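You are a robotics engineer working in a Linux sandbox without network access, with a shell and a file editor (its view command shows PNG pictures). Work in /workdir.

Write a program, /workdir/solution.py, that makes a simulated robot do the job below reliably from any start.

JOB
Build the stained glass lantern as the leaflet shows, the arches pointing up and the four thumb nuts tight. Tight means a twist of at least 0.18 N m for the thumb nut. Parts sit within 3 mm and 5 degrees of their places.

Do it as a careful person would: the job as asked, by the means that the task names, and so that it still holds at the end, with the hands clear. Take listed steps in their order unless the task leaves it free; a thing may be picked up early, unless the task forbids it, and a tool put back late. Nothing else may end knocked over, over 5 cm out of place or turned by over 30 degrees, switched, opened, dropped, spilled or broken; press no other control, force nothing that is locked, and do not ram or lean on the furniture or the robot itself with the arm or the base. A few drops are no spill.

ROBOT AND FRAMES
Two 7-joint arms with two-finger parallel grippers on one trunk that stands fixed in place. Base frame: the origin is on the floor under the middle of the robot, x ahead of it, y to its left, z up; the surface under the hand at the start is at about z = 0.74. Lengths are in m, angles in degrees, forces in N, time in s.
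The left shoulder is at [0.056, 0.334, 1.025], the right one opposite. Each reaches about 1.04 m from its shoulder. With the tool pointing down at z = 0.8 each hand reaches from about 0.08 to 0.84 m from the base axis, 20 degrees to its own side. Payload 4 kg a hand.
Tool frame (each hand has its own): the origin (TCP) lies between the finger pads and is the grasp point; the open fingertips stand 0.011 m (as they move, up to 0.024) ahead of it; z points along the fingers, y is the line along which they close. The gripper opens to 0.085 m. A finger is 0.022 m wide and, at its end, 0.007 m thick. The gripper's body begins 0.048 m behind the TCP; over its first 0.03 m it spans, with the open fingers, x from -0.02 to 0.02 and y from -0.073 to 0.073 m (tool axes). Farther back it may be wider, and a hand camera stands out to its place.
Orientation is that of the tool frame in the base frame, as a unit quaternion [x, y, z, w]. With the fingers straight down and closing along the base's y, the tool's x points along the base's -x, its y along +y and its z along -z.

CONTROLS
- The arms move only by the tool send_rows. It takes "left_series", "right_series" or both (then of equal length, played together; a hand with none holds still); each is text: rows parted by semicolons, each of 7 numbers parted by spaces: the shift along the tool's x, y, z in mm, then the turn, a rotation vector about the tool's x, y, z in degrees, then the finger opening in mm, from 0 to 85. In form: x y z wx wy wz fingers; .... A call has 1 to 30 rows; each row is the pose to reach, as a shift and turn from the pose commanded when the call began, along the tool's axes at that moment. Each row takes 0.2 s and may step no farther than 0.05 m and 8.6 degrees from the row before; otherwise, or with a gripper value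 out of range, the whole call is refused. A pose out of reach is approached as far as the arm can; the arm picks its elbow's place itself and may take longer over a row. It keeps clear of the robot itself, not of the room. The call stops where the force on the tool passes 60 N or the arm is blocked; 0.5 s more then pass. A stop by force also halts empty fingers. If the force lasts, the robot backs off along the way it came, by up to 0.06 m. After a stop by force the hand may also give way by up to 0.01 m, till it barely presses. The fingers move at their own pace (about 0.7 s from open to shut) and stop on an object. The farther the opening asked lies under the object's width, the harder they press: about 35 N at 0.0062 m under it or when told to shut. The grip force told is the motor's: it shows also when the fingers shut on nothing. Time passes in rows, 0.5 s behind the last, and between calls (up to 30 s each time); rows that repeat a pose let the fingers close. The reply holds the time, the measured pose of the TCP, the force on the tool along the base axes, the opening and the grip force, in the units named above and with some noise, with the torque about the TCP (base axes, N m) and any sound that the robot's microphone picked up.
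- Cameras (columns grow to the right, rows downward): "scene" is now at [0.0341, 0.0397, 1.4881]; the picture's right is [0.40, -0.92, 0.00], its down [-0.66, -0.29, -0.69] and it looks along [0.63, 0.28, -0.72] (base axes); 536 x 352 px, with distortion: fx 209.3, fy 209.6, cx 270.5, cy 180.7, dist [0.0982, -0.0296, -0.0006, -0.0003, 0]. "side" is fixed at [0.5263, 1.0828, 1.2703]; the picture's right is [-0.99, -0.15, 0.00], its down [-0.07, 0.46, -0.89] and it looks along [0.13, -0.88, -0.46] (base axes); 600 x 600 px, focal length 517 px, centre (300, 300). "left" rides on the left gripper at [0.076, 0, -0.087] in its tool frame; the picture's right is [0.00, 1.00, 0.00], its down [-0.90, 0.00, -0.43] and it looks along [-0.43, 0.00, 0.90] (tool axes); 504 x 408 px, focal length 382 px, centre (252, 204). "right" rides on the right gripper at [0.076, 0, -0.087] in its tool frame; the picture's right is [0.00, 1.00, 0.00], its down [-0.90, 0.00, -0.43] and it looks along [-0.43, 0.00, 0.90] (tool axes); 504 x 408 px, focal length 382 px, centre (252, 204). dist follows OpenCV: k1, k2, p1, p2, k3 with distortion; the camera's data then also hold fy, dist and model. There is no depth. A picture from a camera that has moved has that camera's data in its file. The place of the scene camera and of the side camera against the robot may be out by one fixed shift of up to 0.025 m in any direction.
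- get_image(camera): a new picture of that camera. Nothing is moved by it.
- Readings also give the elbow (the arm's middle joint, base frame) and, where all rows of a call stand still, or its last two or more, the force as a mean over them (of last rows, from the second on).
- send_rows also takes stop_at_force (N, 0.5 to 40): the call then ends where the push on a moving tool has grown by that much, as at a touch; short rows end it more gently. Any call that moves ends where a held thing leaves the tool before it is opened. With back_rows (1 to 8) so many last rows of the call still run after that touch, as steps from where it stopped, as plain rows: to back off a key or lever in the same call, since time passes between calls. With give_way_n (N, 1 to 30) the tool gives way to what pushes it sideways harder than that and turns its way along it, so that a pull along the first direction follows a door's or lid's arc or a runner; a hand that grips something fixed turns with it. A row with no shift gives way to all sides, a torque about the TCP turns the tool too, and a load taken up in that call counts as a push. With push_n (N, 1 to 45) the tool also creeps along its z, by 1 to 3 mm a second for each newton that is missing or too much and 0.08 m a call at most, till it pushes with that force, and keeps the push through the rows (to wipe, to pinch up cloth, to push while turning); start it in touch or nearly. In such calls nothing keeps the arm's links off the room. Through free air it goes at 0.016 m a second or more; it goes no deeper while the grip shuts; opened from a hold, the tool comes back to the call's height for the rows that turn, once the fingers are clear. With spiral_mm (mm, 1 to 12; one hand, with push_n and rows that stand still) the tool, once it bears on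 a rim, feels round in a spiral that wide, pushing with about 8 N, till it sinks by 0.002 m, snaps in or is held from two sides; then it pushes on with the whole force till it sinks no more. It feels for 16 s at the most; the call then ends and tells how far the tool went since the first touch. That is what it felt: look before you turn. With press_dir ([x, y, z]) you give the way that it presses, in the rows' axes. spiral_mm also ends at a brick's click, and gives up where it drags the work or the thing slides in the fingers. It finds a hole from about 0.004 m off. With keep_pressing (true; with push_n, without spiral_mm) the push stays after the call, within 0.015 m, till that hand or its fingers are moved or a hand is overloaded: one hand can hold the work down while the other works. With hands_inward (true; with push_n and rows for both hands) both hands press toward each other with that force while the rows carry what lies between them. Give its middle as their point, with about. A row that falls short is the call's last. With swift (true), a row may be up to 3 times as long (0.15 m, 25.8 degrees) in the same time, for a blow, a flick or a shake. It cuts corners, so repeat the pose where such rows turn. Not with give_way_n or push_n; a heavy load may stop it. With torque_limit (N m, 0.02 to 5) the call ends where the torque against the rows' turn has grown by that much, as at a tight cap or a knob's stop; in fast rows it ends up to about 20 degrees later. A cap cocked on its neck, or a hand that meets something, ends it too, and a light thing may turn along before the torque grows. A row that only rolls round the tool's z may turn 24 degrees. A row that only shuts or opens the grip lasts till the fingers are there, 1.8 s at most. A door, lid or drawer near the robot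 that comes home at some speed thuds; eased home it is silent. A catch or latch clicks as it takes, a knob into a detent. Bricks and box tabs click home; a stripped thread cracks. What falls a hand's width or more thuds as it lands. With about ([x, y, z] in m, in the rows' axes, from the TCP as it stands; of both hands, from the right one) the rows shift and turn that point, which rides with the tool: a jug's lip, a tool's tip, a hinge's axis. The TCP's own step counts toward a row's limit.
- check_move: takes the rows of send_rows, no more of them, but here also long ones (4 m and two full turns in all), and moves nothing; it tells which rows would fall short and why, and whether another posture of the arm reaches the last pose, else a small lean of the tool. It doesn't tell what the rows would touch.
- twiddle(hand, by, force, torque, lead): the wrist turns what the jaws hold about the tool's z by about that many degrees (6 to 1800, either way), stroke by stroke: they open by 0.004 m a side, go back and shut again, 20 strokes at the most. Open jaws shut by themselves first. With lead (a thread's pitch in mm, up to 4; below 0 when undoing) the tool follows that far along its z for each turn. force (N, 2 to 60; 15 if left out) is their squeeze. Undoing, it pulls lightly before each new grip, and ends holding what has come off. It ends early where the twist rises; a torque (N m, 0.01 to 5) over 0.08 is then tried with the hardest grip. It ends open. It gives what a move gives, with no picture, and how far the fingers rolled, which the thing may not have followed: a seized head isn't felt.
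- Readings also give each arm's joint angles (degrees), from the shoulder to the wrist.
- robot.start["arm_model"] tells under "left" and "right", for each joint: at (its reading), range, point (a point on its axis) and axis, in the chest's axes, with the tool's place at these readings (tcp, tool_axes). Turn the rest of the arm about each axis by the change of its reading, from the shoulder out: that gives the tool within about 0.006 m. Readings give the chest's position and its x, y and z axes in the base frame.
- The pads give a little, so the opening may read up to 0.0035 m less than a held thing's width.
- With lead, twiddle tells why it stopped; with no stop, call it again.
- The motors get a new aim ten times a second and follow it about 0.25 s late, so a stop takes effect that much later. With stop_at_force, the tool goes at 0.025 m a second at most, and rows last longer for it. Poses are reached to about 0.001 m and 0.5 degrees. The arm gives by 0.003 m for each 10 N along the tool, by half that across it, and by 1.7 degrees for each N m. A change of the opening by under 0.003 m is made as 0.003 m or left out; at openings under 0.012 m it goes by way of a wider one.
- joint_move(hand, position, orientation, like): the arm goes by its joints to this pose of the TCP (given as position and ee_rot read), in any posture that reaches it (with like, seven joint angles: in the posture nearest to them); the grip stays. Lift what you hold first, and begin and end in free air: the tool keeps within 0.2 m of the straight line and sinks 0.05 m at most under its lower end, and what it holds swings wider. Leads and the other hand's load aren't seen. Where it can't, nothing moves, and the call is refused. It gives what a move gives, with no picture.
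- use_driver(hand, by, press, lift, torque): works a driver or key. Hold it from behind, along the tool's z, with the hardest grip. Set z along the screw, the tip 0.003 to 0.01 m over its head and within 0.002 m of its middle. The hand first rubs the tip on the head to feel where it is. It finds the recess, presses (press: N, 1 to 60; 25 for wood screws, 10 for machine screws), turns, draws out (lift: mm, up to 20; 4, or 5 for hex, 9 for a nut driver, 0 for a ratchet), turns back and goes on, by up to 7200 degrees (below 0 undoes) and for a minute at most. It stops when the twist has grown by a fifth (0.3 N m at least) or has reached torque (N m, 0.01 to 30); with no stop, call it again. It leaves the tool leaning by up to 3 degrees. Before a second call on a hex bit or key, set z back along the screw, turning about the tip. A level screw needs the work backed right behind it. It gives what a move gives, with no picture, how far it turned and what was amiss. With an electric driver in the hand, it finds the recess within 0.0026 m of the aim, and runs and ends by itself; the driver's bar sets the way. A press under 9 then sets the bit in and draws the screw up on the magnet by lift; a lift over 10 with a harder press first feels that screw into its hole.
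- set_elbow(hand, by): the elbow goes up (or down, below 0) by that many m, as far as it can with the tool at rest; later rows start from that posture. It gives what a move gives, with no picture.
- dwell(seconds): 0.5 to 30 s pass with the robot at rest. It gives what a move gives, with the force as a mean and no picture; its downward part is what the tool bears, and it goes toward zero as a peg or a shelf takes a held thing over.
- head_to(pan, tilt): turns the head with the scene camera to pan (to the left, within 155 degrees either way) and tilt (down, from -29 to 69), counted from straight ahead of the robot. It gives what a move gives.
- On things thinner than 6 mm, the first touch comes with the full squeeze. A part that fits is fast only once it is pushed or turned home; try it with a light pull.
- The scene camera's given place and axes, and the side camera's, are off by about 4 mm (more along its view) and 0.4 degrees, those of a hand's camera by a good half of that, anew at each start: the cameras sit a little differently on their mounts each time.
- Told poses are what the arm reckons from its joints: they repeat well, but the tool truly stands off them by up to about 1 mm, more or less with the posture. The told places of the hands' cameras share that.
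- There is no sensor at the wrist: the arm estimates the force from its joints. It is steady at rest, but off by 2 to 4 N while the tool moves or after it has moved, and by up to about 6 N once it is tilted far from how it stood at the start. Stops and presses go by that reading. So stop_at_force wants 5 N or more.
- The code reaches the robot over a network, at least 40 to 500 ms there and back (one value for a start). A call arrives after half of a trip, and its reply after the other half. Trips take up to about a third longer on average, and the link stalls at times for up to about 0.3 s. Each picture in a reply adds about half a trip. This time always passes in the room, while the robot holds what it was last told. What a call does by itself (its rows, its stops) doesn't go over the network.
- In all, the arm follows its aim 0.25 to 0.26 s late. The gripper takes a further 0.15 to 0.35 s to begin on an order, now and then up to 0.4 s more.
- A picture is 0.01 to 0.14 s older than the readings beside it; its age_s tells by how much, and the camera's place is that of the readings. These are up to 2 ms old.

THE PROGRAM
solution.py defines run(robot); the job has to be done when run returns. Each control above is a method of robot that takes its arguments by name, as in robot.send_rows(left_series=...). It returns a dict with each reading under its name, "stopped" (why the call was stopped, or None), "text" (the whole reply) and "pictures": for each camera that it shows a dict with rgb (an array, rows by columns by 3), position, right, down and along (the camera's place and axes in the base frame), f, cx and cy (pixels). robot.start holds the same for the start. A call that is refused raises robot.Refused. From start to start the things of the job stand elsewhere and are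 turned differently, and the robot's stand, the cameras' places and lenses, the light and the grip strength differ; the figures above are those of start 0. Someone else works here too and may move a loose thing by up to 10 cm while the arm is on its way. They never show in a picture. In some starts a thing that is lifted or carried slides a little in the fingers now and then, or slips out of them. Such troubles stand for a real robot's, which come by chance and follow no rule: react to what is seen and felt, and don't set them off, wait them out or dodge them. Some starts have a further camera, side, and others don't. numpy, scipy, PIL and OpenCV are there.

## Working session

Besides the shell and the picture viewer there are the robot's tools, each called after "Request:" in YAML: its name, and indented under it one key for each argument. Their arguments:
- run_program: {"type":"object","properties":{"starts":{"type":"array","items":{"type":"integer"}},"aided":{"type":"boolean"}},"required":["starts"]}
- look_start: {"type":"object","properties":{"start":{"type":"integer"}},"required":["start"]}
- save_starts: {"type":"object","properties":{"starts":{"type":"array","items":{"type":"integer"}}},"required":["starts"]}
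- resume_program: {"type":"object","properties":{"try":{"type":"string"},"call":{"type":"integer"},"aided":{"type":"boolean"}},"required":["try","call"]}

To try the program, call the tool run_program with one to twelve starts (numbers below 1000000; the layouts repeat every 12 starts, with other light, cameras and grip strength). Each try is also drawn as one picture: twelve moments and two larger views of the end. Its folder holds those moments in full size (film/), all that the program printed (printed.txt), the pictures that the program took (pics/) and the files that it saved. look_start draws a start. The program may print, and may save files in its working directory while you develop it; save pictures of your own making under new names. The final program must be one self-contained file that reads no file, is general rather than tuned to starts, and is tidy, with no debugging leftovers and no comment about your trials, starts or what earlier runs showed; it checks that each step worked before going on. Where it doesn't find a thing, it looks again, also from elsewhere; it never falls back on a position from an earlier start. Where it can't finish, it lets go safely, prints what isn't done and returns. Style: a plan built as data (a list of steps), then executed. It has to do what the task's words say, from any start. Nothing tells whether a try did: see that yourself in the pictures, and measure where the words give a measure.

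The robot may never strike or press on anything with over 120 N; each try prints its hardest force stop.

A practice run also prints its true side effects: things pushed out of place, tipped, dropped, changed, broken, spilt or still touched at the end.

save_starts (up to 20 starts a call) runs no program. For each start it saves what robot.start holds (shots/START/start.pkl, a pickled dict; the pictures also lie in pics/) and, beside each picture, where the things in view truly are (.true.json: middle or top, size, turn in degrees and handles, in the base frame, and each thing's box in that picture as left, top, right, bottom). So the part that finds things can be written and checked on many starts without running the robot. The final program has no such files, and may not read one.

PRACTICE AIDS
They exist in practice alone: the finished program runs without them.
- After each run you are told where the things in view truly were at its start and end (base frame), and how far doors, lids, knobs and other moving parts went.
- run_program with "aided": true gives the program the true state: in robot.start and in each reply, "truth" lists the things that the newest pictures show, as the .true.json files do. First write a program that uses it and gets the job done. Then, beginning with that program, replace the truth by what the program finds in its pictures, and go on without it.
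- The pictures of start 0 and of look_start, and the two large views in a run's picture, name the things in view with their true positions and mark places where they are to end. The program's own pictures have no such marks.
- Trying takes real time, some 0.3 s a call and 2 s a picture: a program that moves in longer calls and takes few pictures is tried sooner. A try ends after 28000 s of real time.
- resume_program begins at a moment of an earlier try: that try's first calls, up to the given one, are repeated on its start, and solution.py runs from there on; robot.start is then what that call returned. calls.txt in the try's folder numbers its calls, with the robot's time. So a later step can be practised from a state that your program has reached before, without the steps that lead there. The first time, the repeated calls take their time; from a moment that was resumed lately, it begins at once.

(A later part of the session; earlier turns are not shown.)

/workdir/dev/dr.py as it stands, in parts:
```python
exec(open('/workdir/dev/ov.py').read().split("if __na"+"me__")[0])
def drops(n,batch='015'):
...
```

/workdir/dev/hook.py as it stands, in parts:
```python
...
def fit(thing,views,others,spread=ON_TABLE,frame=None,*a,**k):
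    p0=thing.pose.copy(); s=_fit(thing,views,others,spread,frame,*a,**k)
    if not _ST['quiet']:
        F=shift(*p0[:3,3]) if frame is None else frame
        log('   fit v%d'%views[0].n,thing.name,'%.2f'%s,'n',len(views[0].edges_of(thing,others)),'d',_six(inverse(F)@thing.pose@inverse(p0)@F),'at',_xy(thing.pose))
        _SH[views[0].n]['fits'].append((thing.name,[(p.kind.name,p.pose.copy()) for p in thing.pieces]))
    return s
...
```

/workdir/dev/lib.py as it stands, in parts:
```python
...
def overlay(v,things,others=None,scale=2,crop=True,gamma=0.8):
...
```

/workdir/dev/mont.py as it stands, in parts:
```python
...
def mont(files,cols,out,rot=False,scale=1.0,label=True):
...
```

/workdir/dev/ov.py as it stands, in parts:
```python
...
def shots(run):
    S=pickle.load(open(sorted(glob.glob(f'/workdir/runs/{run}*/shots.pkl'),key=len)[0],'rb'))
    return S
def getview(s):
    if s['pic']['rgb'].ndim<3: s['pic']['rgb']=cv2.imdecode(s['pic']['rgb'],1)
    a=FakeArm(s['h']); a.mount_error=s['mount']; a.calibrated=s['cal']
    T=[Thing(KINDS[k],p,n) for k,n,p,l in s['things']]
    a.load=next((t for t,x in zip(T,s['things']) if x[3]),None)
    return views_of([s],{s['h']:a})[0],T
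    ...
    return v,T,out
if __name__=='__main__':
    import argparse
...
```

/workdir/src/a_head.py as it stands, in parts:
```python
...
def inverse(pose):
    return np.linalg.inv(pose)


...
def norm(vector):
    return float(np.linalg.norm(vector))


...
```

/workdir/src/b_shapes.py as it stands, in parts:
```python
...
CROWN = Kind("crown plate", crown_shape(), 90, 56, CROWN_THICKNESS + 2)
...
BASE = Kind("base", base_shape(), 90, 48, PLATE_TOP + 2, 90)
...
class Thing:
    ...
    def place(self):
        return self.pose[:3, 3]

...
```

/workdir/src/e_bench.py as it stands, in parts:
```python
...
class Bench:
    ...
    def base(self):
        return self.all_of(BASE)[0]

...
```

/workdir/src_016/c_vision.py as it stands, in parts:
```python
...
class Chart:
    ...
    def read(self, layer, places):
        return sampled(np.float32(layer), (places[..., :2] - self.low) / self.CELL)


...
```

View /workdir/v/m.png

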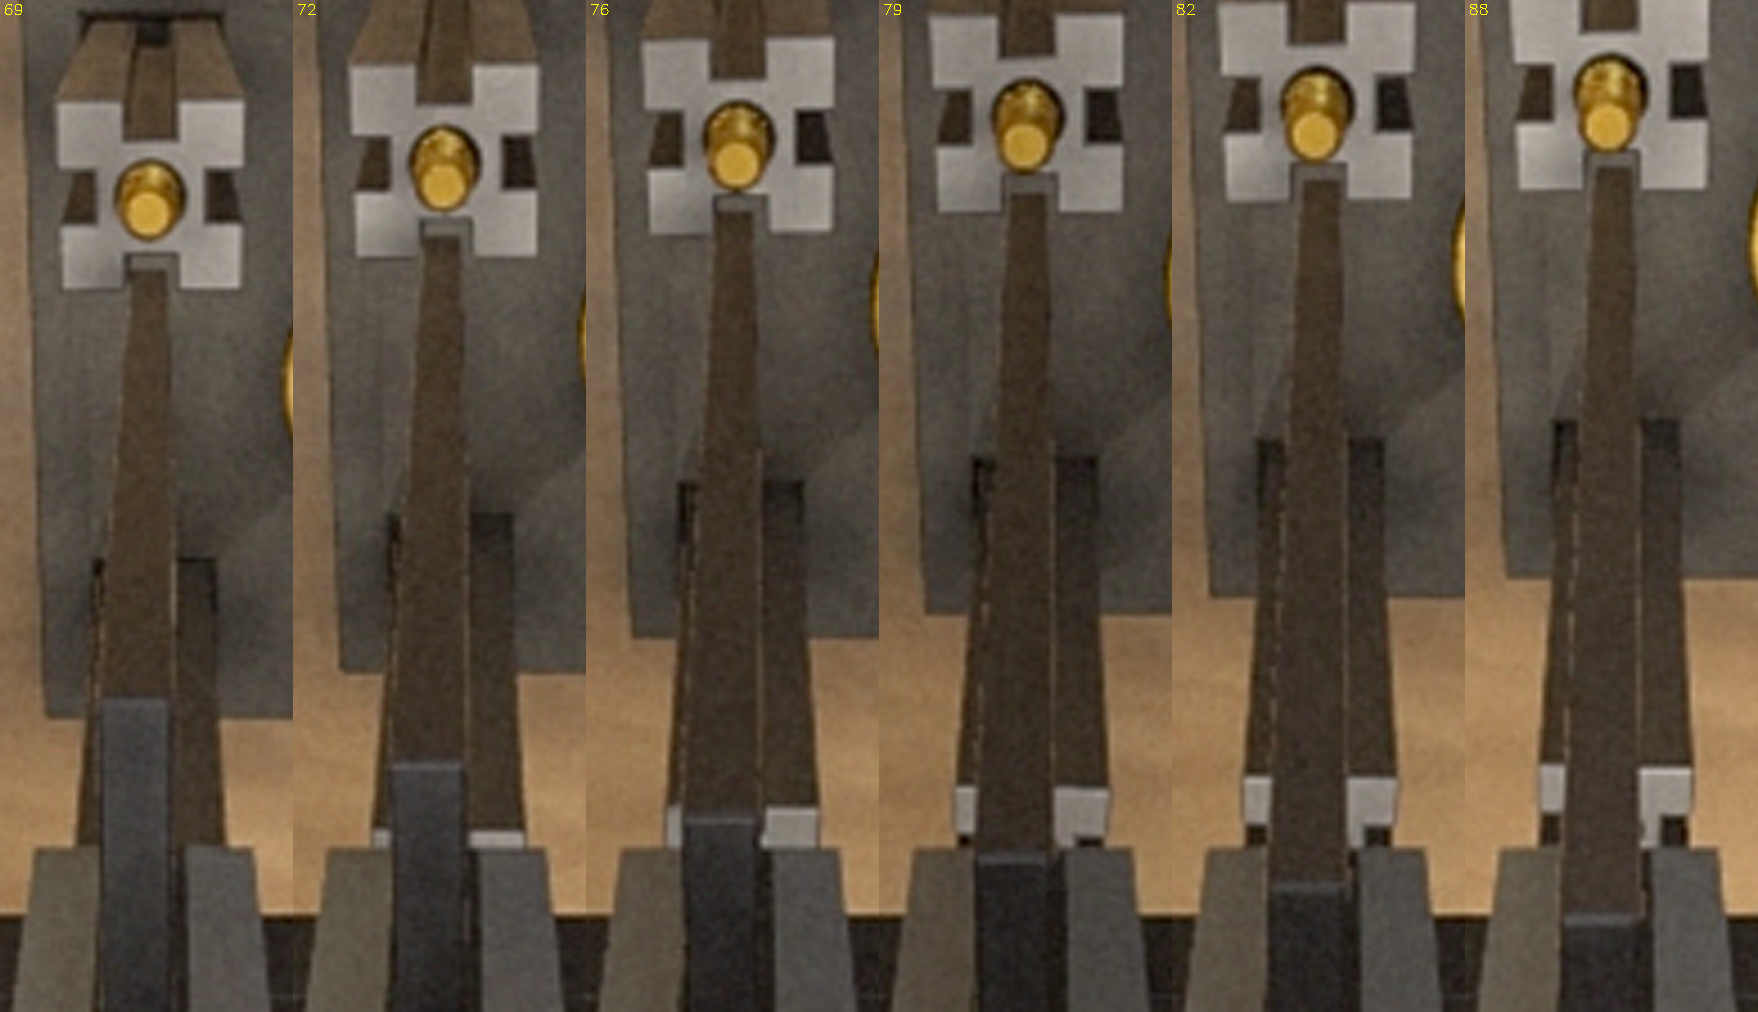

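```bash
cd /workdir && for r in runs/01[3-9]* runs/02*; do [ -f $r/log.txt ] && awk -v r=$r '/^\* mount/{m=$0} /feel_for_hole/{print r, m, "|", substr($0,1,75); n=2; next} n&&/lower|TROUBLE/{print "      ", substr($0,1,60); n--}' $r/log.txt; done | cut -c1-200 | head -60; echo; for r in runs/021*; do awk '/^\* mount/{m=$3} /^   lower \(.11.0|^   lower \(.1[0-2]\./{print m, $2,$4}' $r/log.txt; done | tr -d "(',"| awk '{k=$1; d=$2-$3; n[k]++; s[k]+=d; if(d>mx[k])mx[k]=d} END{for(k in n)print k,n[k],s[k]/n[k],mx[k]}'
```

```text
runs/016_start61 * mount post | call 178 v 66 t 403.9 |    feel_for_hole ('went 83.20', 'F', array([-0.5, -3.6, -2.7]), None, "ight
          lower ('39.2 went 38.90', 'F', array([-3.7, -0.3, -2.7]),
       !! TROUBLE in mount : the post is not seen in its seat | cal
runs/021_start77 * mount green pane | call 179 v 65 t 374.6 |    feel_for_hole ('went 0.90', 'F', array([-1.5,  0.3,  6.6]), None, " [0.1
          lower ('103.0 went 1.10', 'F', array([-1.1, -0.3,  0.2]),
          lower ('101.9 went 0.10', 'F', array([-2.3,  0.7,  1.4]),

crown 9 -0.0666667 0.4
red 9 -0.155556 0.3
yellow 9 -0.155556 0.3
thumb 36 6.175 7.3
candle 10 -0.19 0.4
roof 9 0.355556 1.4
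post 40 -0.1 1
blue 9 -0.144444 0.2
green 17 0.729412 5.6
```

```bash
cd /workdir && for k in candle crown roof thumb post; do echo == $k; for r in runs/021*; do awk -v k=$k '/^\* mount/{p=($3==k)} p&&/align|lower|feel/' $r/log.txt | tr -d "(',[]" | awk '/align/{printf "\n"; next}{printf " | %s>%s", $2,$4}'; done | grep -v '^$' | head -24 | paste - - ; done | cut -c1-200
```

```text
== candle
 | 22.0>16.70 | 22.0>18.60 | 22.0>19.00	 | 11.0>11.10 | 2.0>0.50 | 22.0>19.80 | 22.0>21.60
 | 11.0>11.40	 | 11.0>11.10 | 2.2>1.00
 | 11.0>11.30 | 22.0>19.60	 | 11.0>11.50 | 22.0>22.10
 | 11.0>11.50	 | 11.0>11.00
 | 11.0>11.40 | 2.0>0.90	 | 11.0>10.60 | 2.5>0.90
 | 11.0>11.00	
== crown
 | 11.0>11.10 | 4.9>3.60	 | 11.0>10.80 | 5.3>4.30
 | 11.0>10.60 | 5.9>4.90	 | 11.0>11.50 | 4.8>3.90
 | 11.0>11.20 | 4.8>4.10	 | 11.0>10.60 | 5.9>4.70
 | 11.0>11.20 | 4.5>2.70	 | 11.0>10.90 | 5.5>4.40
 | 11.0>11.70 | 4.0>3.30	
== roof
 | 11.0>11.10	 | 11.0>9.60 | 2.8>0.20 | 2.6>0.20 | 2.4>0.00
 | 11.0>10.80	 | 11.0>10.40
 | 11.0>11.30	 | 11.0>10.80
 | 11.0>11.10	 | 11.0>10.50
 | 11.0>10.20	
== thumb
 | 11.0>4.70	 | 11.0>3.80 | 22.0>20.80
 | 11.0>4.10 | 22.0>19.00 | 22.0>19.70	 | 11.0>3.70 | 22.0>20.20
 | 11.0>5.00	 | 11.0>4.90
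 | 11.0>5.70 | 22.0>20.60	 | 11.0>5.00
 | 11.0>5.30	 | 11.0>5.70
 | 11.0>5.60	 | 11.0>4.60
 | 11.0>5.00	 | 11.0>4.90 | 22.0>21.20
 | 11.0>4.70 | 22.0>19.40	 | 11.0>4.40
 | 11.0>4.70	 | 11.0>4.80
 | 11.0>5.10 | 22.0>20.60	 | 11.0>4.10
 | 11.0>4.40	 | 11.0>4.70
 | 11.0>4.50 | 22.0>20.10	 | 11.0>4.50
== post
 | 11.0>11.40 | 115.0>115.30	 | 11.0>11.30 | 114.9>115.00
 | 11.0>11.70 | 114.7>115.00	 | 11.0>10.90 | 115.7>115.90
 | 11.0>11.20 | 115.2>114.60 | 22.0>20.60 | 22.0>19.20	 | 11.0>10.80 | 115.5>115.60
 | 11.0>11.10 | 115.2>114.90	 | 11.0>10.60 | 115.2>115.50
 | 11.0>11.00 | 115.0>114.70	 | 11.0>11.00 | 115.2>115.00
 | 11.0>11.70 | 114.8>114.00	 | 11.0>11.30 | 115.1>114.40
 | 11.0>11.60 | 114.2>113.40	 | 11.0>10.90 | 114.7>114.20
 | 11.0>10.00 | 115.5>115.50	 | 11.0>11.10 | 114.9>114.90
 | 11.0>11.00 | 115.0>114.30	 | 11.0>11.10 | 114.6>113.80
 | 11.0>11.00 | 114.7>114.70	 | 11.0>10.90 | 114.8>114.80
 | 11.0>11.10 | 115.0>115.30	 | 11.0>11.10 | 115.1>115.20
 | 11.0>10.70 | 115.6>115.30	 | 11.0>11.40 | 114.8>114.70
```

```bash
cd /workdir && for r in 76 82; do echo == $r; awk '/^\* mount thumb/{n++} n==1||n==2' runs/021_start$r/log.txt | grep -E ">> stroke|^\* mount" | sed 's/stopped in row/STOP/; s/  */ /g' | cut -c1-150 | head -48; done
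```

```text
== 76
* mount thumb nut | call 340 v 119 t 723.3
 >> stroke 0.2 rows 14 Tz 0.15 F [-2.7, 0.2, 0.3] j7 82.0 gap 0.0252 grip 25.7 [0.4575, 0.0937, 0.899] t 756.1
 >> stroke 0.2 rows 18 Tz 0.07 F [-0.8, -0.9, 0.2] j7 79.4 gap 0.0252 grip 25.6 [0.4577, 0.0935, 0.8944] t 765.5
 >> stroke 0.2 rows 21 Tz 0.11 F [-0.6, 0.9, -0.1] j7 75.0 gap 0.0252 grip 26.0 [0.4577, 0.0939, 0.8941] t 775.4
 >> stroke 0.2 rows 22 Tz 0.12 F [-3.0, 2.5, 1.1] j7 73.5 gap 0.0252 grip 25.7 [0.4577, 0.0948, 0.8937] t 786.1
 >> stroke 0.2 rows 22 Tz 0.08 F [-1.9, 2.6, 1.6] j7 76.0 gap 0.0252 grip 25.9 [0.4576, 0.0948, 0.8935] t 797.8
 >> stroke 0.2 rows 23 Tz 0.03 F [-3.6, 2.7, 0.2] j7 80.2 gap 0.0252 grip 26.3 [0.4575, 0.0947, 0.8939] t 808.2
 >> stroke 0.2 rows 23 Tz 0.09 F [-3.6, 3.2, 1.5] j7 84.7 gap 0.0252 grip 25.6 [0.4575, 0.0949, 0.8931] t 819.0
 >> stroke 0.2 rows 23 Tz 0.03 F [-2.9, 3.3, 0.2] j7 81.8 gap 0.0256 grip 26.2 [0.4576, 0.0947, 0.894] t 831.5
 >> stroke 0.2 rows 23 Tz 0.07 F [-3.3, 2.1, 3.5] j7 80.8 gap 0.026 grip 25.6 [0.4577, 0.0949, 0.894] t 843.1
 >> stroke 0.2 rows 23 Tz 0.1 F [-0.8, 3.1, -0.1] j7 81.7 gap 0.0256 grip 25.9 [0.4578, 0.0947, 0.8932] t 853.6
 >> stroke 0.2 rows 23 STOP 5 ( Tz 0.13 F [-0.9, 0.7, 0.4] j7 -64.9 gap 0.0252 grip 25.3 [0.4575, 0.0939, 0.8938] t 860.7
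 >> stroke 0.35 rows 25 Tz 0.08 F [-2.8, -0.9, 0.9] j7 -58.4 gap 0.0256 grip 25.3 [0.4575, 0.0936, 0.8942] t 870.0
 >> stroke 0.2 rows 25 Tz 0.03 F [-2.5, 1.8, 0.4] j7 83.7 gap 0.0252 grip 25.7 [0.4579, 0.0946, 0.894] t 879.0
 >> stroke 0.2 rows 24 Tz 0.1 F [-2.0, 2.5, 1.3] j7 87.4 gap 0.0252 grip 25.7 [0.4577, 0.0943, 0.8937] t 892.1
 >> stroke 0.2 rows 23 STOP 4 ( Tz -0.12 F [0.5, 0.1, 0.1] j7 -71.0 gap 0.0252 grip 25.5 [0.4578, 0.094, 0.8941] t 899.2
 >> stroke 0.35 rows 25 Tz 0.43 F [-0.6, 2.4, -0.6] j7 -59.2 gap 0.0256 grip 25.6 [0.4576, 0.0942, 0.8936] t 909.4
 >> stroke 0.2 rows 25 STOP 3 ( Tz 0.09 F [-0.4, 0.6, -0.2] j7 -90.3 gap 0.0252 grip 25.9 [0.4577, 0.0939, 0.8942] t 913.9
 >> stroke 0.35 rows 25 Tz 0.36 F [-3.2, -0.4, 0.3] j7 -59.0 gap 0.0256 grip 25.9 [0.4577, 0.0935, 0.8938] t 923.1
 >> stroke 0.2 rows 25 STOP 8 ( Tz 0.07 F [-0.4, -0.1, 0.4] j7 -60.2 gap 0.0252 grip 25.1 [0.4575, 0.0944, 0.8942] t 928.8
 >> stroke 0.35 rows 25 Tz 0.27 F [-0.2, 1.3, 0.7] j7 -57.7 gap 0.0256 grip 25.2 [0.4575, 0.0939, 0.8936] t 938.6
 >> stroke 0.2 rows 25 STOP 4 ( Tz 0.07 F [0.1, 0.0, 1.9] j7 -89.2 gap 0.0252 grip 25.7 [0.4576, 0.0943, 0.8938] t 943.3
 >> stroke 0.35 rows 25 Tz 0.33 F [-2.7, -1.2, 1.3] j7 -59.9 gap 0.0256 grip 25.8 [0.4577, 0.0933, 0.8939] t 952.5
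* mount thumb nut | call 403 v 125 t 957.5
 >> stroke 0.2 rows 14 STOP 4 ( Tz 0.0 F [0.0, -0.8, 1.4] j7 -8.0 gap 0.026 grip 25.5 [0.4783, 0.0041, 0.8996] t 997.0
 >> stroke 0.35 rows 25 Tz 0.18 F [-0.4, -1.5, 0.7] j7 18.1 gap 0.0252 grip 26.1 [0.4785, 0.0042, 0.8944] t 1007.0
 >> stroke 0.2 rows 25 STOP 6 ( Tz 0.01 F [0.1, -2.2, 1.9] j7 62.5 gap 0.0252 grip 25.8 [0.4784, 0.0045, 0.8943] t 1012.8
 >> stroke 0.35 rows 25 Tz 0.16 F [-1.2, -0.6, 0.7] j7 56.6 gap 0.026 grip 26.2 [0.4783, 0.004, 0.8947] t 1021.3
 >> stroke 0.2 rows 25 STOP 16 Tz 0.07 F [-0.8, -1.4, 0.6] j7 -5.3 gap 0.0252 grip 25.3 [0.4783, 0.0038, 0.8937] t 1030.3
 >> stroke 0.35 rows 25 Tz 0.12 F [-1.8, -0.8, 2.9] j7 51.8 gap 0.026 grip 25.4 [0.4783, 0.0041, 0.8951] t 1041.2
 >> stroke 0.2 rows 25 Tz 0.08 F [-1.7, -2.0, 2.5] j7 -85.3 gap 0.026 grip 26.0 [0.4779, 0.0044, 0.8952] t 1050.7
 >> stroke 0.2 rows 24 Tz 0.1 F [-0.3, -0.8, 0.3] j7 -88.9 gap 0.0256 grip 26.4 [0.4785, 0.0043, 0.8947] t 1061.5
 >> stroke 0.2 rows 24 STOP 6 ( Tz 0.04 F [-1.3, -2.5, 1.2] j7 56.4 gap 0.0256 grip 25.3 [0.4783, 0.0042, 0.8947] t 1069.0
 >> stroke 0.35 rows 25 Tz 0.22 F [-0.5, -0.8, 1.2] j7 56.5 gap 0.0252 grip 26.0 [0.4781, 0.0044, 0.8942] t 1077.7
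 >> stroke 0.2 rows 25 STOP 23 Tz 0.16 F [-1.6, -0.9, 0.5] j7 -67.7 gap 0.026 grip 25.5 [0.4784, 0.0043, 0.894] t 1088.2
 >> stroke 0.35 rows 25 Tz 0.18 F [-2.4, -1.7, 0.6] j7 49.5 gap 0.0256 grip 25.3 [0.4784, 0.0041, 0.8943] t 1099.1
 >> stroke 0.2 rows 25 STOP 5 ( Tz 0.14 F [-2.8, -1.9, 1.3] j7 88.3 gap 0.0252 grip 25.5 [0.4783, 0.0041, 0.8947] t 1103.7
 >> stroke 0.35 rows 25 Tz 0.08 F [-0.5, 0.3, 1.0] j7 58.1 gap 0.026 grip 25.6 [0.4782, 0.0043, 0.8942] t 1113.2
 >> stroke 0.2 rows 25 Tz 0.18 F [-1.6, -0.6, 0.3] j7 -86.8 gap 0.0256 grip 25.3 [0.4781, 0.0042, 0.894] t 1122.4
 >> stroke 0.2 rows 24 Tz 0.26 F [-1.5, -1.3, 1.5] j7 -88.6 gap 0.026 grip 25.4 [0.4786, 0.0041, 0.8941] t 1134.9
 >> stroke 0.2 rows 24 Tz 0.23 F [-0.7, -2.5, 0.7] j7 -89.5 gap 0.0252 grip 26.1 [0.4785, 0.0041, 0.8942] t 1145.8
 >> stroke 0.2 rows 24 STOP 5 ( Tz 0.08 F [0.1, 0.2, 0.3] j7 68.5 gap 0.026 grip 25.9 [0.4785, 0.004, 0.8949] t 1153.2
 >> stroke 0.35 rows 25 Tz 0.06 F [-3.6, -1.0, 1.1] j7 57.3 gap 0.0256 grip 25.7 [0.4785, 0.0041, 0.8942] t 1162.0
 >> stroke 0.2 rows 25 Tz 0.13 F [-1.5, -0.2, 0.4] j7 -89.1 gap 0.0256 grip 25.3 [0.478, 0.0044, 0.8935] t 1171.1
 >> stroke 0.2 rows 24 STOP 11 Tz 0.04 F [-0.3, -0.7, 0.6] j7 25.8 gap 0.0256 grip 26.1 [0.4782, 0.0045, 0.894] t 1180.8
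 >> stroke 0.35 rows 25 Tz 0.14 F [-2.7, -1.5, 0.9] j7 55.6 gap 0.026 grip 26.1 [0.4782, 0.0043, 0.8946] t 1190.2
 >> stroke 0.2 rows 25 STOP 15 Tz 0.0 F [-2.7, -1.5, 0.9] j7 3.0 gap 0.0252 grip 25.8 [0.4782, 0.0037, 0.8942] t 1196.8
 >> stroke 0.35 rows 25 Tz 0.29 F [-0.4, -0.2, 1.9] j7 56.3 gap 0.0256 grip 25.9 [0.4784, 0.0043, 0.8943] t 1209.6
== 82
* mount thumb nut | call 284 v 96 t 595.0
 >> stroke 0.2 rows 14 Tz 0.11 F [-0.3, 1.0, 1.8] j7 92.5 gap 0.0256 grip 22.0 [0.5953, 0.0315, 0.8992] t 629.7
 >> stroke 0.2 rows 21 Tz 0.16 F [0.3, 0.0, 2.1] j7 90.3 gap 0.0256 grip 21.6 [0.5955, 0.0316, 0.8937] t 640.1
 >> stroke 0.2 rows 23 Tz 0.26 F [-0.1, 1.3, 0.8] j7 87.1 gap 0.0256 grip 21.7 [0.5951, 0.0311, 0.8938] t 651.2
 >> stroke 0.2 rows 24 STOP 5 ( Tz 0.0 F [-0.3, 0.6, 0.8] j7 -71.8 gap 0.0259 grip 21.5 [0.595, 0.0311, 0.8947] t 658.4
 >> stroke 0.35 rows 25 Tz 0.14 F [0.8, -0.2, 1.4] j7 -57.3 gap 0.0256 grip 21.5 [0.5952, 0.0313, 0.8944] t 666.7
 >> stroke 0.2 rows 25 STOP 9 ( Tz 0.05 F [0.0, 1.5, -0.1] j7 -50.1 gap 0.0259 grip 21.6 [0.5951, 0.0311, 0.8945] t 672.6
 >> stroke 0.35 rows 25 Tz 0.06 F [0.6, 0.3, 1.2] j7 -56.2 gap 0.0256 grip 21.9 [0.5951, 0.0314, 0.894] t 681.5
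 >> stroke 0.2 rows 25 STOP 6 ( Tz 0.21 F [0.3, 0.8, 0.8] j7 -66.4 gap 0.0256 grip 22.0 [0.5953, 0.0312, 0.895] t 687.5
 >> stroke 0.35 rows 25 Tz 0.06 F [0.2, 0.4, 2.1] j7 -57.1 gap 0.0253 grip 21.5 [0.5955, 0.0315, 0.894] t 698.5
 >> stroke 0.2 rows 25 Tz 0.12 F [0.5, 1.4, 0.7] j7 90.7 gap 0.0259 grip 21.8 [0.5952, 0.031, 0.8944] t 707.5
 >> stroke 0.2 rows 25 Tz 0.21 F [0.4, 0.6, 0.9] j7 97.4 gap 0.0256 grip 21.9 [0.5956, 0.0316, 0.8937] t 719.4
 >> stroke 0.2 rows 25 STOP 4 ( Tz 0.13 F [1.1, 0.1, 0.8] j7 -79.6 gap 0.0253 grip 21.3 [0.595, 0.0313, 0.8945] t 726.8
 >> stroke 0.35 rows 25 Tz 0.33 F [-0.6, 0.2, 0.2] j7 -57.0 gap 0.0256 grip 21.9 [0.595, 0.0311, 0.8943] t 736.0
 >> stroke 0.2 rows 25 STOP 13 Tz 0.29 F [0.5, 1.1, 1.3] j7 -10.9 gap 0.0259 grip 21.5 [0.5949, 0.0312, 0.8942] t 743.0
 >> stroke 0.35 rows 25 Tz 0.27 F [-0.8, 1.7, 0.6] j7 -56.0 gap 0.0259 grip 21.3 [0.5951, 0.0314, 0.8941] t 754.2
 >> stroke 0.2 rows 25 STOP 17 Tz 0.1 F [0.1, 0.9, -0.1] j7 24.5 gap 0.0256 grip 21.9 [0.5951, 0.0312, 0.8941] t 762.4
 >> stroke 0.35 rows 25 Tz 0.33 F [0.5, 0.6, 1.3] j7 -56.3 gap 0.0259 grip 21.9 [0.5949, 0.031, 0.8942] t 772.8
 >> stroke 0.2 rows 25 Tz 0.14 F [-0.4, 0.2, 0.9] j7 93.3 gap 0.0253 grip 22.1 [0.595, 0.0313, 0.8944] t 784.0
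 >> stroke 0.2 rows 25 Tz 0.21 F [1.3, 1.1, 2.4] j7 96.7 gap 0.0259 grip 21.9 [0.5954, 0.0311, 0.8942] t 796.5
 >> stroke 0.2 rows 25 Tz 0.09 F [-0.6, -3.4, 1.4] j7 96.4 gap 0.0259 grip 21.9 [0.5952, 0.0307, 0.8941] t 809.6
 >> stroke 0.2 rows 25 STOP 4 ( Tz 0.24 F [0.4, 0.7, 2.0] j7 -89.8 gap 0.0253 grip 21.8 [0.5954, 0.0309, 0.8943] t 816.8
 >> stroke 0.35 rows 25 STOP 18 Tz 0.15 F [0.0, 0.8, 0.4] j7 -72.9 gap 0.0259 grip 21.4 [0.5951, 0.0315, 0.8948] t 823.9
 >> stroke 0.2 rows 25 STOP 4 ( Tz 0.06 F [-0.9, 2.4, 1.6] j7 -91.0 gap 0.0259 grip 22.0 [0.5954, 0.0315, 0.8941] t 828.2
 >> stroke 0.35 rows 25 STOP 8 ( Tz 0.27 F [-0.8, 1.9, -0.2] j7 -94.5 gap 0.0259 grip 21.7 [0.5954, 0.0316, 0.8943] t 833.4
* mount thumb nut | call 351 v 102 t 839.1
 >> stroke 0.2 rows 14 STOP 13 Tz 0.17 F [0.3, 0.4, 1.4] j7 -75.0 gap 0.0256 grip 21.6 [0.5908, 0.1232, 0.8988] t 880.4
 >> stroke 0.35 rows 25 Tz 0.0 F [-0.5, -1.9, 0.7] j7 48.4 gap 0.0256 grip 21.8 [0.5907, 0.1235, 0.8937] t 891.4
 >> stroke 0.2 rows 25 Tz 0.1 F [-1.6, 0.0, 0.3] j7 -93.8 gap 0.0259 grip 22.3 [0.591, 0.1229, 0.8932] t 900.3
 >> stroke 0.2 rows 25 Tz -0.03 F [0.9, 2.8, 3.0] j7 -97.5 gap 0.0256 grip 21.9 [0.5907, 0.1235, 0.8935] t 911.8
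 >> stroke 0.2 rows 25 Tz 0.05 F [0.0, -0.8, 2.5] j7 -96.7 gap 0.0253 grip 22.3 [0.5907, 0.1235, 0.8931] t 924.0
 >> stroke 0.2 rows 25 Tz -0.01 F [1.2, 0.3, 1.7] j7 -97.6 gap 0.0256 grip 21.7 [0.5908, 0.1232, 0.8928] t 937.2
 >> stroke 0.2 rows 25 Tz -0.08 F [-1.4, 1.4, 1.9] j7 -97.0 gap 0.0259 grip 21.5 [0.5911, 0.123, 0.8929] t 949.7
 >> stroke 0.2 rows 25 STOP 14 Tz 0.07 F [-0.6, -1.3, 1.1] j7 1.1 gap 0.0256 grip 21.7 [0.5907, 0.1232, 0.8932] t 959.3
 >> stroke 0.35 rows 25 Tz -0.12 F [-0.6, 0.3, 2.4] j7 56.1 gap 0.0259 grip 22.0 [0.5908, 0.1232, 0.8933] t 969.1
 >> stroke 0.2 rows 25 Tz -0.09 F [-0.4, -0.2, 0.7] j7 -94.3 gap 0.0256 grip 21.7 [0.591, 0.1231, 0.8926] t 978.7
 >> stroke 0.2 rows 25 Tz -0.05 F [-0.5, 0.9, 2.3] j7 -96.5 gap 0.0253 grip 21.7 [0.5909, 0.1231, 0.8932] t 992.7
 >> stroke 0.2 rows 25 STOP 8 ( Tz -0.01 F [-0.9, 0.1, 1.2] j7 49.8 gap 0.0259 grip 21.8 [0.5907, 0.1233, 0.8932] t 1000.9
 >> stroke 0.35 rows 25 Tz 0.15 F [0.2, 0.8, 1.4] j7 56.9 gap 0.0259 grip 22.6 [0.591, 0.1228, 0.8937] t 1010.8
 >> stroke 0.2 rows 25 Tz -0.06 F [-1.2, -0.2, 1.3] j7 -94.2 gap 0.0253 grip 21.7 [0.5909, 0.1231, 0.8928] t 1021.6
 >> stroke 0.2 rows 25 STOP 25 Tz -0.24 F [0.3, -0.2, 2.1] j7 -89.0 gap 0.0253 grip 21.7 [0.5914, 0.1226, 0.8929] t 1034.8
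 >> stroke 0.35 rows 25 Tz 0.14 F [0.4, 0.0, 3.1] j7 55.2 gap 0.0253 grip 21.5 [0.5908, 0.1235, 0.8935] t 1047.3
 >> stroke 0.2 rows 25 STOP 4 ( Tz -0.07 F [-0.5, -0.2, 1.9] j7 84.9 gap 0.0253 grip 21.5 [0.5906, 0.1235, 0.8936] t 1052.3
 >> stroke 0.35 rows 25 Tz 0.16 F [-1.0, -1.3, 0.7] j7 57.5 gap 0.0253 grip 22.0 [0.591, 0.123, 0.8934] t 1062.0
 >> stroke 0.2 rows 25 STOP 5 ( Tz -0.13 F [-0.2, -0.8, 0.6] j7 80.3 gap 0.0256 grip 21.4 [0.5904, 0.1236, 0.8939] t 1067.6
 >> stroke 0.35 rows 25 Tz -0.02 F [-1.1, -0.8, 2.3] j7 58.0 gap 0.0253 grip 21.7 [0.5908, 0.1236, 0.8928] t 1078.2
 >> stroke 0.2 rows 25 STOP 4 ( Tz -0.13 F [-2.0, 0.9, 0.7] j7 96.7 gap 0.0256 grip 22.1 [0.5899, 0.1236, 0.8936] t 1082.6
 >> stroke 0.35 rows 25 Tz 0.09 F [-0.9, -1.5, 1.8] j7 58.3 gap 0.0253 grip 21.8 [0.5907, 0.1232, 0.8936] t 1091.8
```

```bash
cd /workdir && for r in runs/016* runs/021*; do [ -f $r/log.txt ] && grep -B3 "see_load" $r/log.txt | awk -v r=${r#runs/} '/   fit v/{f=$0} /   best v/{b=$0} /see_load/{ if(b!="") print r, substr(f,1,32), "|", substr(b,4,90); b=""}'; done | sed 's/  */ /g' | awk '{print}' | grep -v start77 | cut -c1-150 | awk '{s=$0; gsub(/[\[\]]/," ",s); n=split(s,a," "); z=a[n-3]; w=a[n-1]; if (z*z>9||w*w>9) print}' | head -70
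```

```text
016_start64 fit v121 thumb nut 0.84 n 100 | best v121 thumb nut 0.82 d [ 0.53 -0.03 4.18 0. 0.03 -0.01]
016_start66 fit v29 candle 0.83 n 48 d [ | best v29 candle 0.89 d [ 1.41 -0.03 -0.54 0.06 3.9 -0.12]
016_start66 fit v111 blue pane 0.74 n 170 | best v111 blue pane 0.76 d [-0.46 -0.08 3.68 0.17 -0.22 0.01]
016_start69 fit v27 candle 0.60 n 105 d [ | best v27 candle 0.65 d [ 0.64 0.09 33.52 -0.04 -24.34 -0.22]
016_start70 fit v36 post 0.76 n 284 d [-0 | best v36 post 0.97 d [-1.03 0.01 4.52 0.16 0.1 0.32]
016_start71 fit v28 post 0.70 n 284 d [-0 | best v28 post 0.96 d [-0.37 0.18 17.71 -0.05 0.26 0.66]
021_start72 fit v26 candle 0.08 n 38 d [ | best v26 candle 0.93 d [ 0.88 1.62 -3.27 0.31 -1.48 7.44]
021_start75 fit v25 candle 0.46 n 108 d [ | best v25 candle 0.66 d [ 0.99 -0.06 36.08 0.05 -23.89 0.21]
021_start75 fit v29 candle 0.60 n 107 d [ | best v29 candle 0.66 d [ 0.68 0.01 35.01 0.05 -24. 0.18]
021_start75 fit v60 post 0.75 n 216 d [ 0 | best v60 post 0.86 d [ 1.85 -0.09 -1.14 0.14 -5.85 -0.31]
021_start76 fit v78 post 0.63 n 268 d [-0 | best v78 post 0.86 d [ 3.23 -0.21 22.98 -0.29 0.77 0.37]
021_start76 fit v85 green pane 0.81 n 182 | best v85 green pane 0.96 d [-0.15 -0.25 7.72 0.08 -0.02 -0.14]
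```

```bash
cd /workdir && grep -n -B12 -A8 "crown plate is not seen" runs/021_start74/log.txt runs/021_start75/log.txt | cut -d- -f2- | cut -c1-190 | grep -E "fit|TROUBLE|search|lower"; for r in runs/021*; do grep -E "fit v[0-9]+ crown" $r/log.txt | tail -1 | cut -c1-140; done
```

```text
241-   fit v104 base 0.80 n 1353 d [ 0.   -0.   -0.41  0.    0.   -0.  ] at [603.84 211.26 739.59   0.     0.     9.79]
242-   fit v105 crown plate 0.98 n 457 d [ 0.64  0.34  0.12 -0.    0.    0.02] at [612.95 504.79 740.12  -0.    -0.    -8.82]
243-   fit v106 crown plate 0.86 n 452 d [ 0.14 -0.09  0.13 -0.   -0.   -0.01] at [613.1  504.7  740.13  -0.    -0.    -8.83]
245-   fit v107 crown plate 0.83 n 303 d [ 0.43  0.01 -0.4   0.08 -0.13  0.06] at [602.94 212.16 896.72   0.     0.31 -80.45]
249-   lower ('11.0 went 11.10', 'F', array([-0.9,  1.1, -1.8]), '')
250-   lower ('4.9 went 3.60', 'F', array([-0.7,  1.5,  2. ]), '')
251-   fit v110 base 0.86 n 611 d [-0.12 -0.23 -0.55  0.    0.   -0.13] at [603.72 211.03 739.45   0.     0.     9.66]
252-   fit v110 crown plate 0.70 n 430 d [ 2.18 -1.55  3.6  -0.18 -0.05  0.01] at [605.9  209.48 866.05  -0.18  -0.05   9.67]
runs/021_start74/log.txt:253:!! TROUBLE in mount : the crown plate is not seen in its seat | call 335 v 111
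256-   search ('crown plate', True, 'v111-115', 'mid', array([603.7 , 210.98, 872.15]), 'lean 0 low 123.0', 'in', 'base', '')
257-   search ('crown plate', True, 'v116-120', 'mid', array([603.67, 210.87, 871.94]), 'lean 0 low 122.7', 'in', 'base', '')
260-   fit v121 thumb nut 0.93 n 89 d [ 0.26  0.41 -0.05  0.    0.   -0.  ] at [488.94 313.56 739.95  -0.    -0.    -0.  ]
261-   fit v122 thumb nut 0.90 n 98 d [ 0.19 -0.15 -0.2   0.    0.    0.  ] at [489.13 313.41 739.8    0.    -0.    -0.  ]
268-   fit v121 base 0.69 n 1308 d [-0.01  0.    0.51  0.    0.   -0.  ] at [ 602.21  150.51  740.51    0.      0.   -147.01]
269-   fit v122 crown plate 0.92 n 457 d [ 1.06  0.27  0.33 -0.    0.    0.07] at [546.36 502.04 740.33  -0.     0.   -19.79]
270-   fit v123 crown plate 0.86 n 448 d [ 0.36  0.21  0.55 -0.   -0.   -0.  ] at [546.72 502.25 740.55  -0.     0.   -19.79]
272-   fit v124 crown plate 0.81 n 292 d [ 0.54 -0.03 -0.52 -0.02  0.18 -0.09] at [602.35 151.27 899.17  -0.18  -0.12 -56.73]
276-   lower ('11.0 went 10.80', 'F', array([ 0.8, -1.2, -3.1]), '')
277-   lower ('5.3 went 4.30', 'F', array([ 1.1, -0.6, -0.7]), '')
278-   fit v129 base 0.78 n 603 d [-0.08  0.26 -0.19  0.    0.   -0.12] at [ 602.13  150.77  739.81    0.      0.   -147.13]
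279-   fit v129 crown plate 0.65 n 424 d [ 3.02 -0.7   3.97  0.09 -0.02 -0.06] at [ 605.15  150.07  866.78    0.09   -0.02 -147.19]
runs/021_start75/log.txt:280:!! TROUBLE in mount : the crown plate is not seen in its seat | call 396 v 130
284-   search ('crown plate', True, 'v130-134', 'mid', array([602.08, 150.48, 872.04]), 'lean 0 low 123.0', 'in', 'base', '')
285-   search ('crown plate', True, 'v135-139', 'mid', array([602.14, 150.61, 872.1 ]), 'lean 0 low 123.1', 'in', 'base', '')
   fit v110 crown plate 0.70 n 430 d [ 2.18 -1.55  3.6  -0.18 -0.05  0.01] at [605.9  209.48 866.05  -0.18  -0.05   9.67]
   fit v129 crown plate 0.65 n 424 d [ 3.02 -0.7   3.97  0.09 -0.02 -0.06] at [ 605.15  150.07  866.78    0.09   -0.02 -147.19]
   fit v118 crown plate 0.97 n 333 d [ 0.05 -0.04 -0.05  0.01  0.22  0.01] at [512.55  57.63 863.06   0.01   0.22 -77.11]
   fit v107 crown plate 1.00 n 296 d [ 0.02  0.03  0.01  0.01  0.02 -0.01] at [624.84  71.01 862.88   0.01   0.02 176.11]
   fit v97 crown plate 0.93 n 389 d [ 0.24 -0.04 -0.05  0.26  0.07 -0.07] at [661.49 176.2  862.21   0.26   0.07 -86.42]
   fit v116 crown plate 0.81 n 386 d [ 0.3  -0.14  0.09 -0.05  0.32 -0.02] at [594.16   1.83 862.64  -0.05   0.32 161.39]
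   fit v95 crown plate 0.74 n 390 d [-0.02 -0.05 -0.2   0.08  0.28 -0.09] at [595.87  58.01 862.79   0.08   0.28 -89.28]
   fit v95 crown plate 0.92 n 387 d [-0.04  0.03 -0.2   0.25  0.13 -0.13] at [545.97  74.26 862.61   0.25   0.13  92.54]
   fit v91 crown plate 0.78 n 435 d [ 0.18  0.21 -0.16 -0.1   0.5   0.14] at [653.04 143.48 862.6   -0.1    0.5  -74.97]
```

```bash
cd /workdir && cat > dev/t_candle.py <<'E'
exec(open('/workdir/dev/ov.py').read().split("if __name__")[0])
ims=[]
for run,i in (('021_start75',25),('021_start75',29),('016_start69',27),('021_start72',26),('021_start79',None),('021_start80',None)):
    S=shots(run)
    if i is None: i=next(k for k,s in enumerate(S) if any(x[3] and x[0]=='candle' for x in s['things']))
    v,T=getview(S[i]); c=v.load
    im=overlay(v,[c],T,2.5,False)[450:900,380:880]
    cv2.putText(im,run+' '+str(i),(3,14),0,0.5,(0,255,255),1); ims.append(im)
mont(ims,3,'/workdir/v/m.png')
E
OMP_NUM_THREADS=1 python3 dev/t_candle.py
```

```text
(no output)
```

View /workdir/v/m.png

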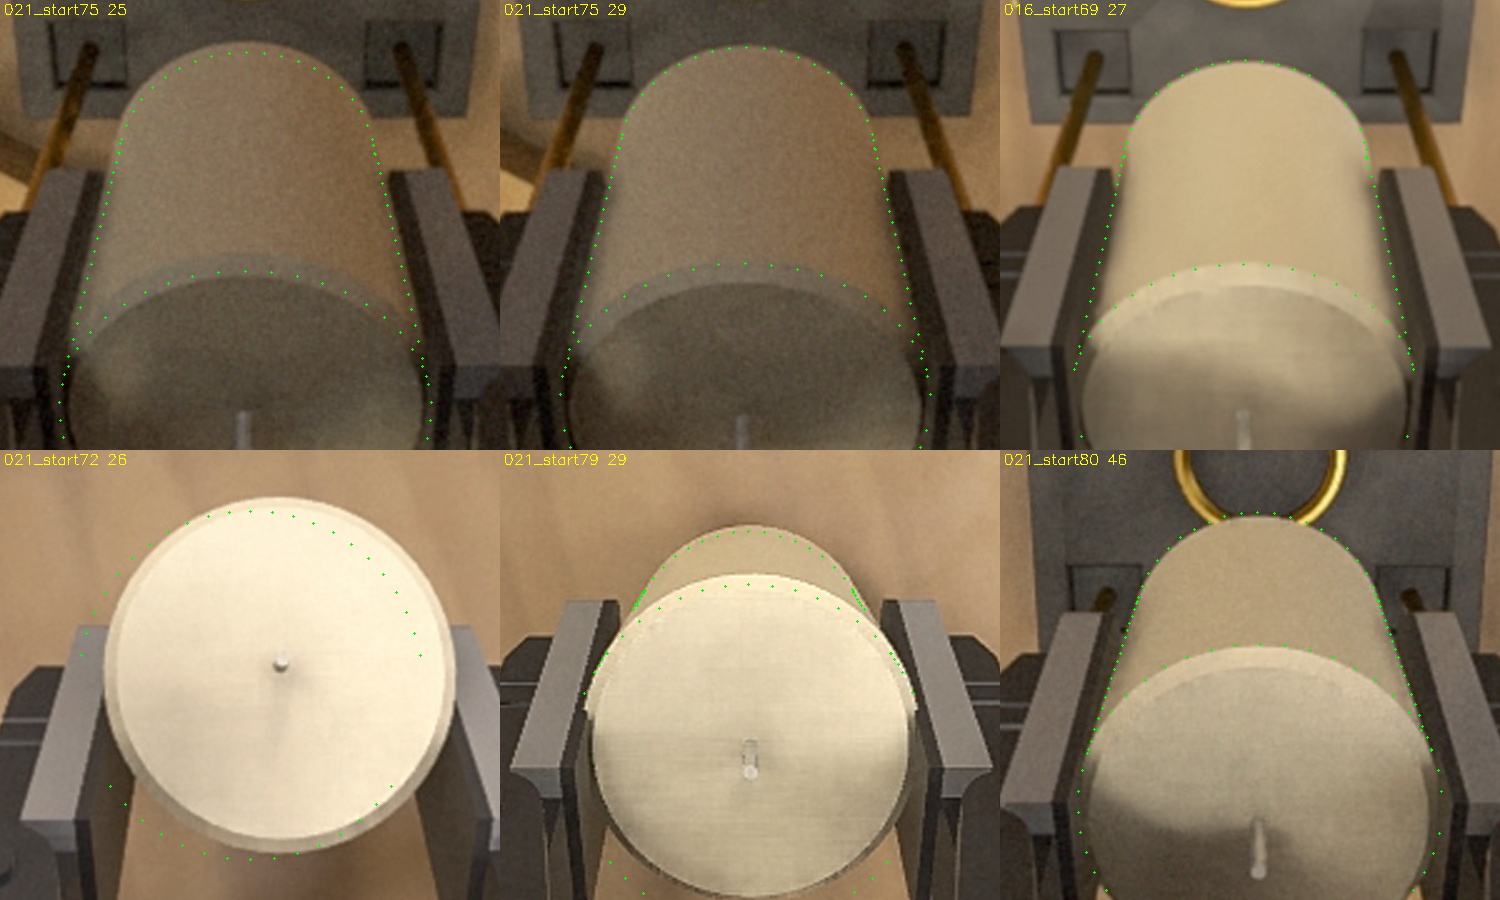

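```bash
cd /workdir && cat > dev/t_insp.py <<'E'
exec(open('/workdir/dev/ov.py').read().split("if __name__")[0])
np.set_printoptions(precision=1,suppress=True)
for run in ['021_start%d'%n for n in (74,75,76,78,79,80,81,82,83)]:
    S=shots(run); seen=False
    for i,s in enumerate(S):
        names=[f[0] for f in s['fits']]
        if names==['base','crown plate']:
            v,T=getview(s); base=next(t for t in T if t.kind is BASE); c=next(t for t in T if t.kind is CROWN)
            B=s['fits'][0][1][0][1]; ch=B@inverse(base.pose)
            for t in T:
                if norm(t.place[:2]-B[:2,3])<80: t.pose=ch@t.pose
            p=c.pose; out=[]
            for sp,w in (((0.8,0.8,3,1,1,2),(8,5,3,2,1.5)),((0.8,0.8,3,1,1,2),(4,3,2,1.5)),((0.3,0.3,3,1,1,2),(8,5,3,2,1.5))):
                c.pose=p; r=fit(c,[v],T,sp,widths=w); out.append('%.2f %s'%(r,c.place-p[:3,3]))
            print(run,i,*out,sep=' | ')
E
OMP_NUM_THREADS=1 python3 dev/t_insp.py
```

```text
021_start74 | 110 | 0.81 [ 0.5 -0.2  0.6] | 0.93 [ 0.2 -0.1  0. ] | 0.93 [ 0.2 -0.1 -0. ]
021_start75 | 129 | 0.77 [ 0.3  0.1 -0. ] | 0.79 [ 0.2  0.  -0.1] | 0.79 [ 0.1  0.  -0.2]
021_start76 | 118 | 0.96 [ 0. -0. -0.] | 0.96 [ 0. -0. -0.] | 0.96 [ 0. -0. -0.]
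021_start78 | 107 | 0.99 [0. 0. 0.] | 0.99 [0. 0. 0.] | 0.99 [0. 0. 0.]
021_start79 | 97 | 0.93 [ 0.3 -0.  -0. ] | 0.93 [ 0.3 -0.  -0. ] | 0.94 [ 0.2 -0.  -0.2]
021_start80 | 116 | 0.79 [ 0.3 -0.1  0.1] | 0.79 [ 0.3 -0.1  0.1] | 0.80 [ 0.2 -0.1 -0. ]
021_start81 | 95 | 0.74 [-0.  -0.  -0.2] | 0.74 [-0.  -0.  -0.2] | 0.74 [-0.  -0.  -0.2]
021_start82 | 95 | 0.91 [-0.   0.  -0.2] | 0.89 [-0.   0.  -0.2] | 0.90 [-0.   0.  -0.2]
021_start83 | 91 | 0.77 [ 0.2  0.2 -0.1] | 0.80 [ 0.   0.2 -0.3] | 0.80 [ 0.1  0.2 -0.3]
```

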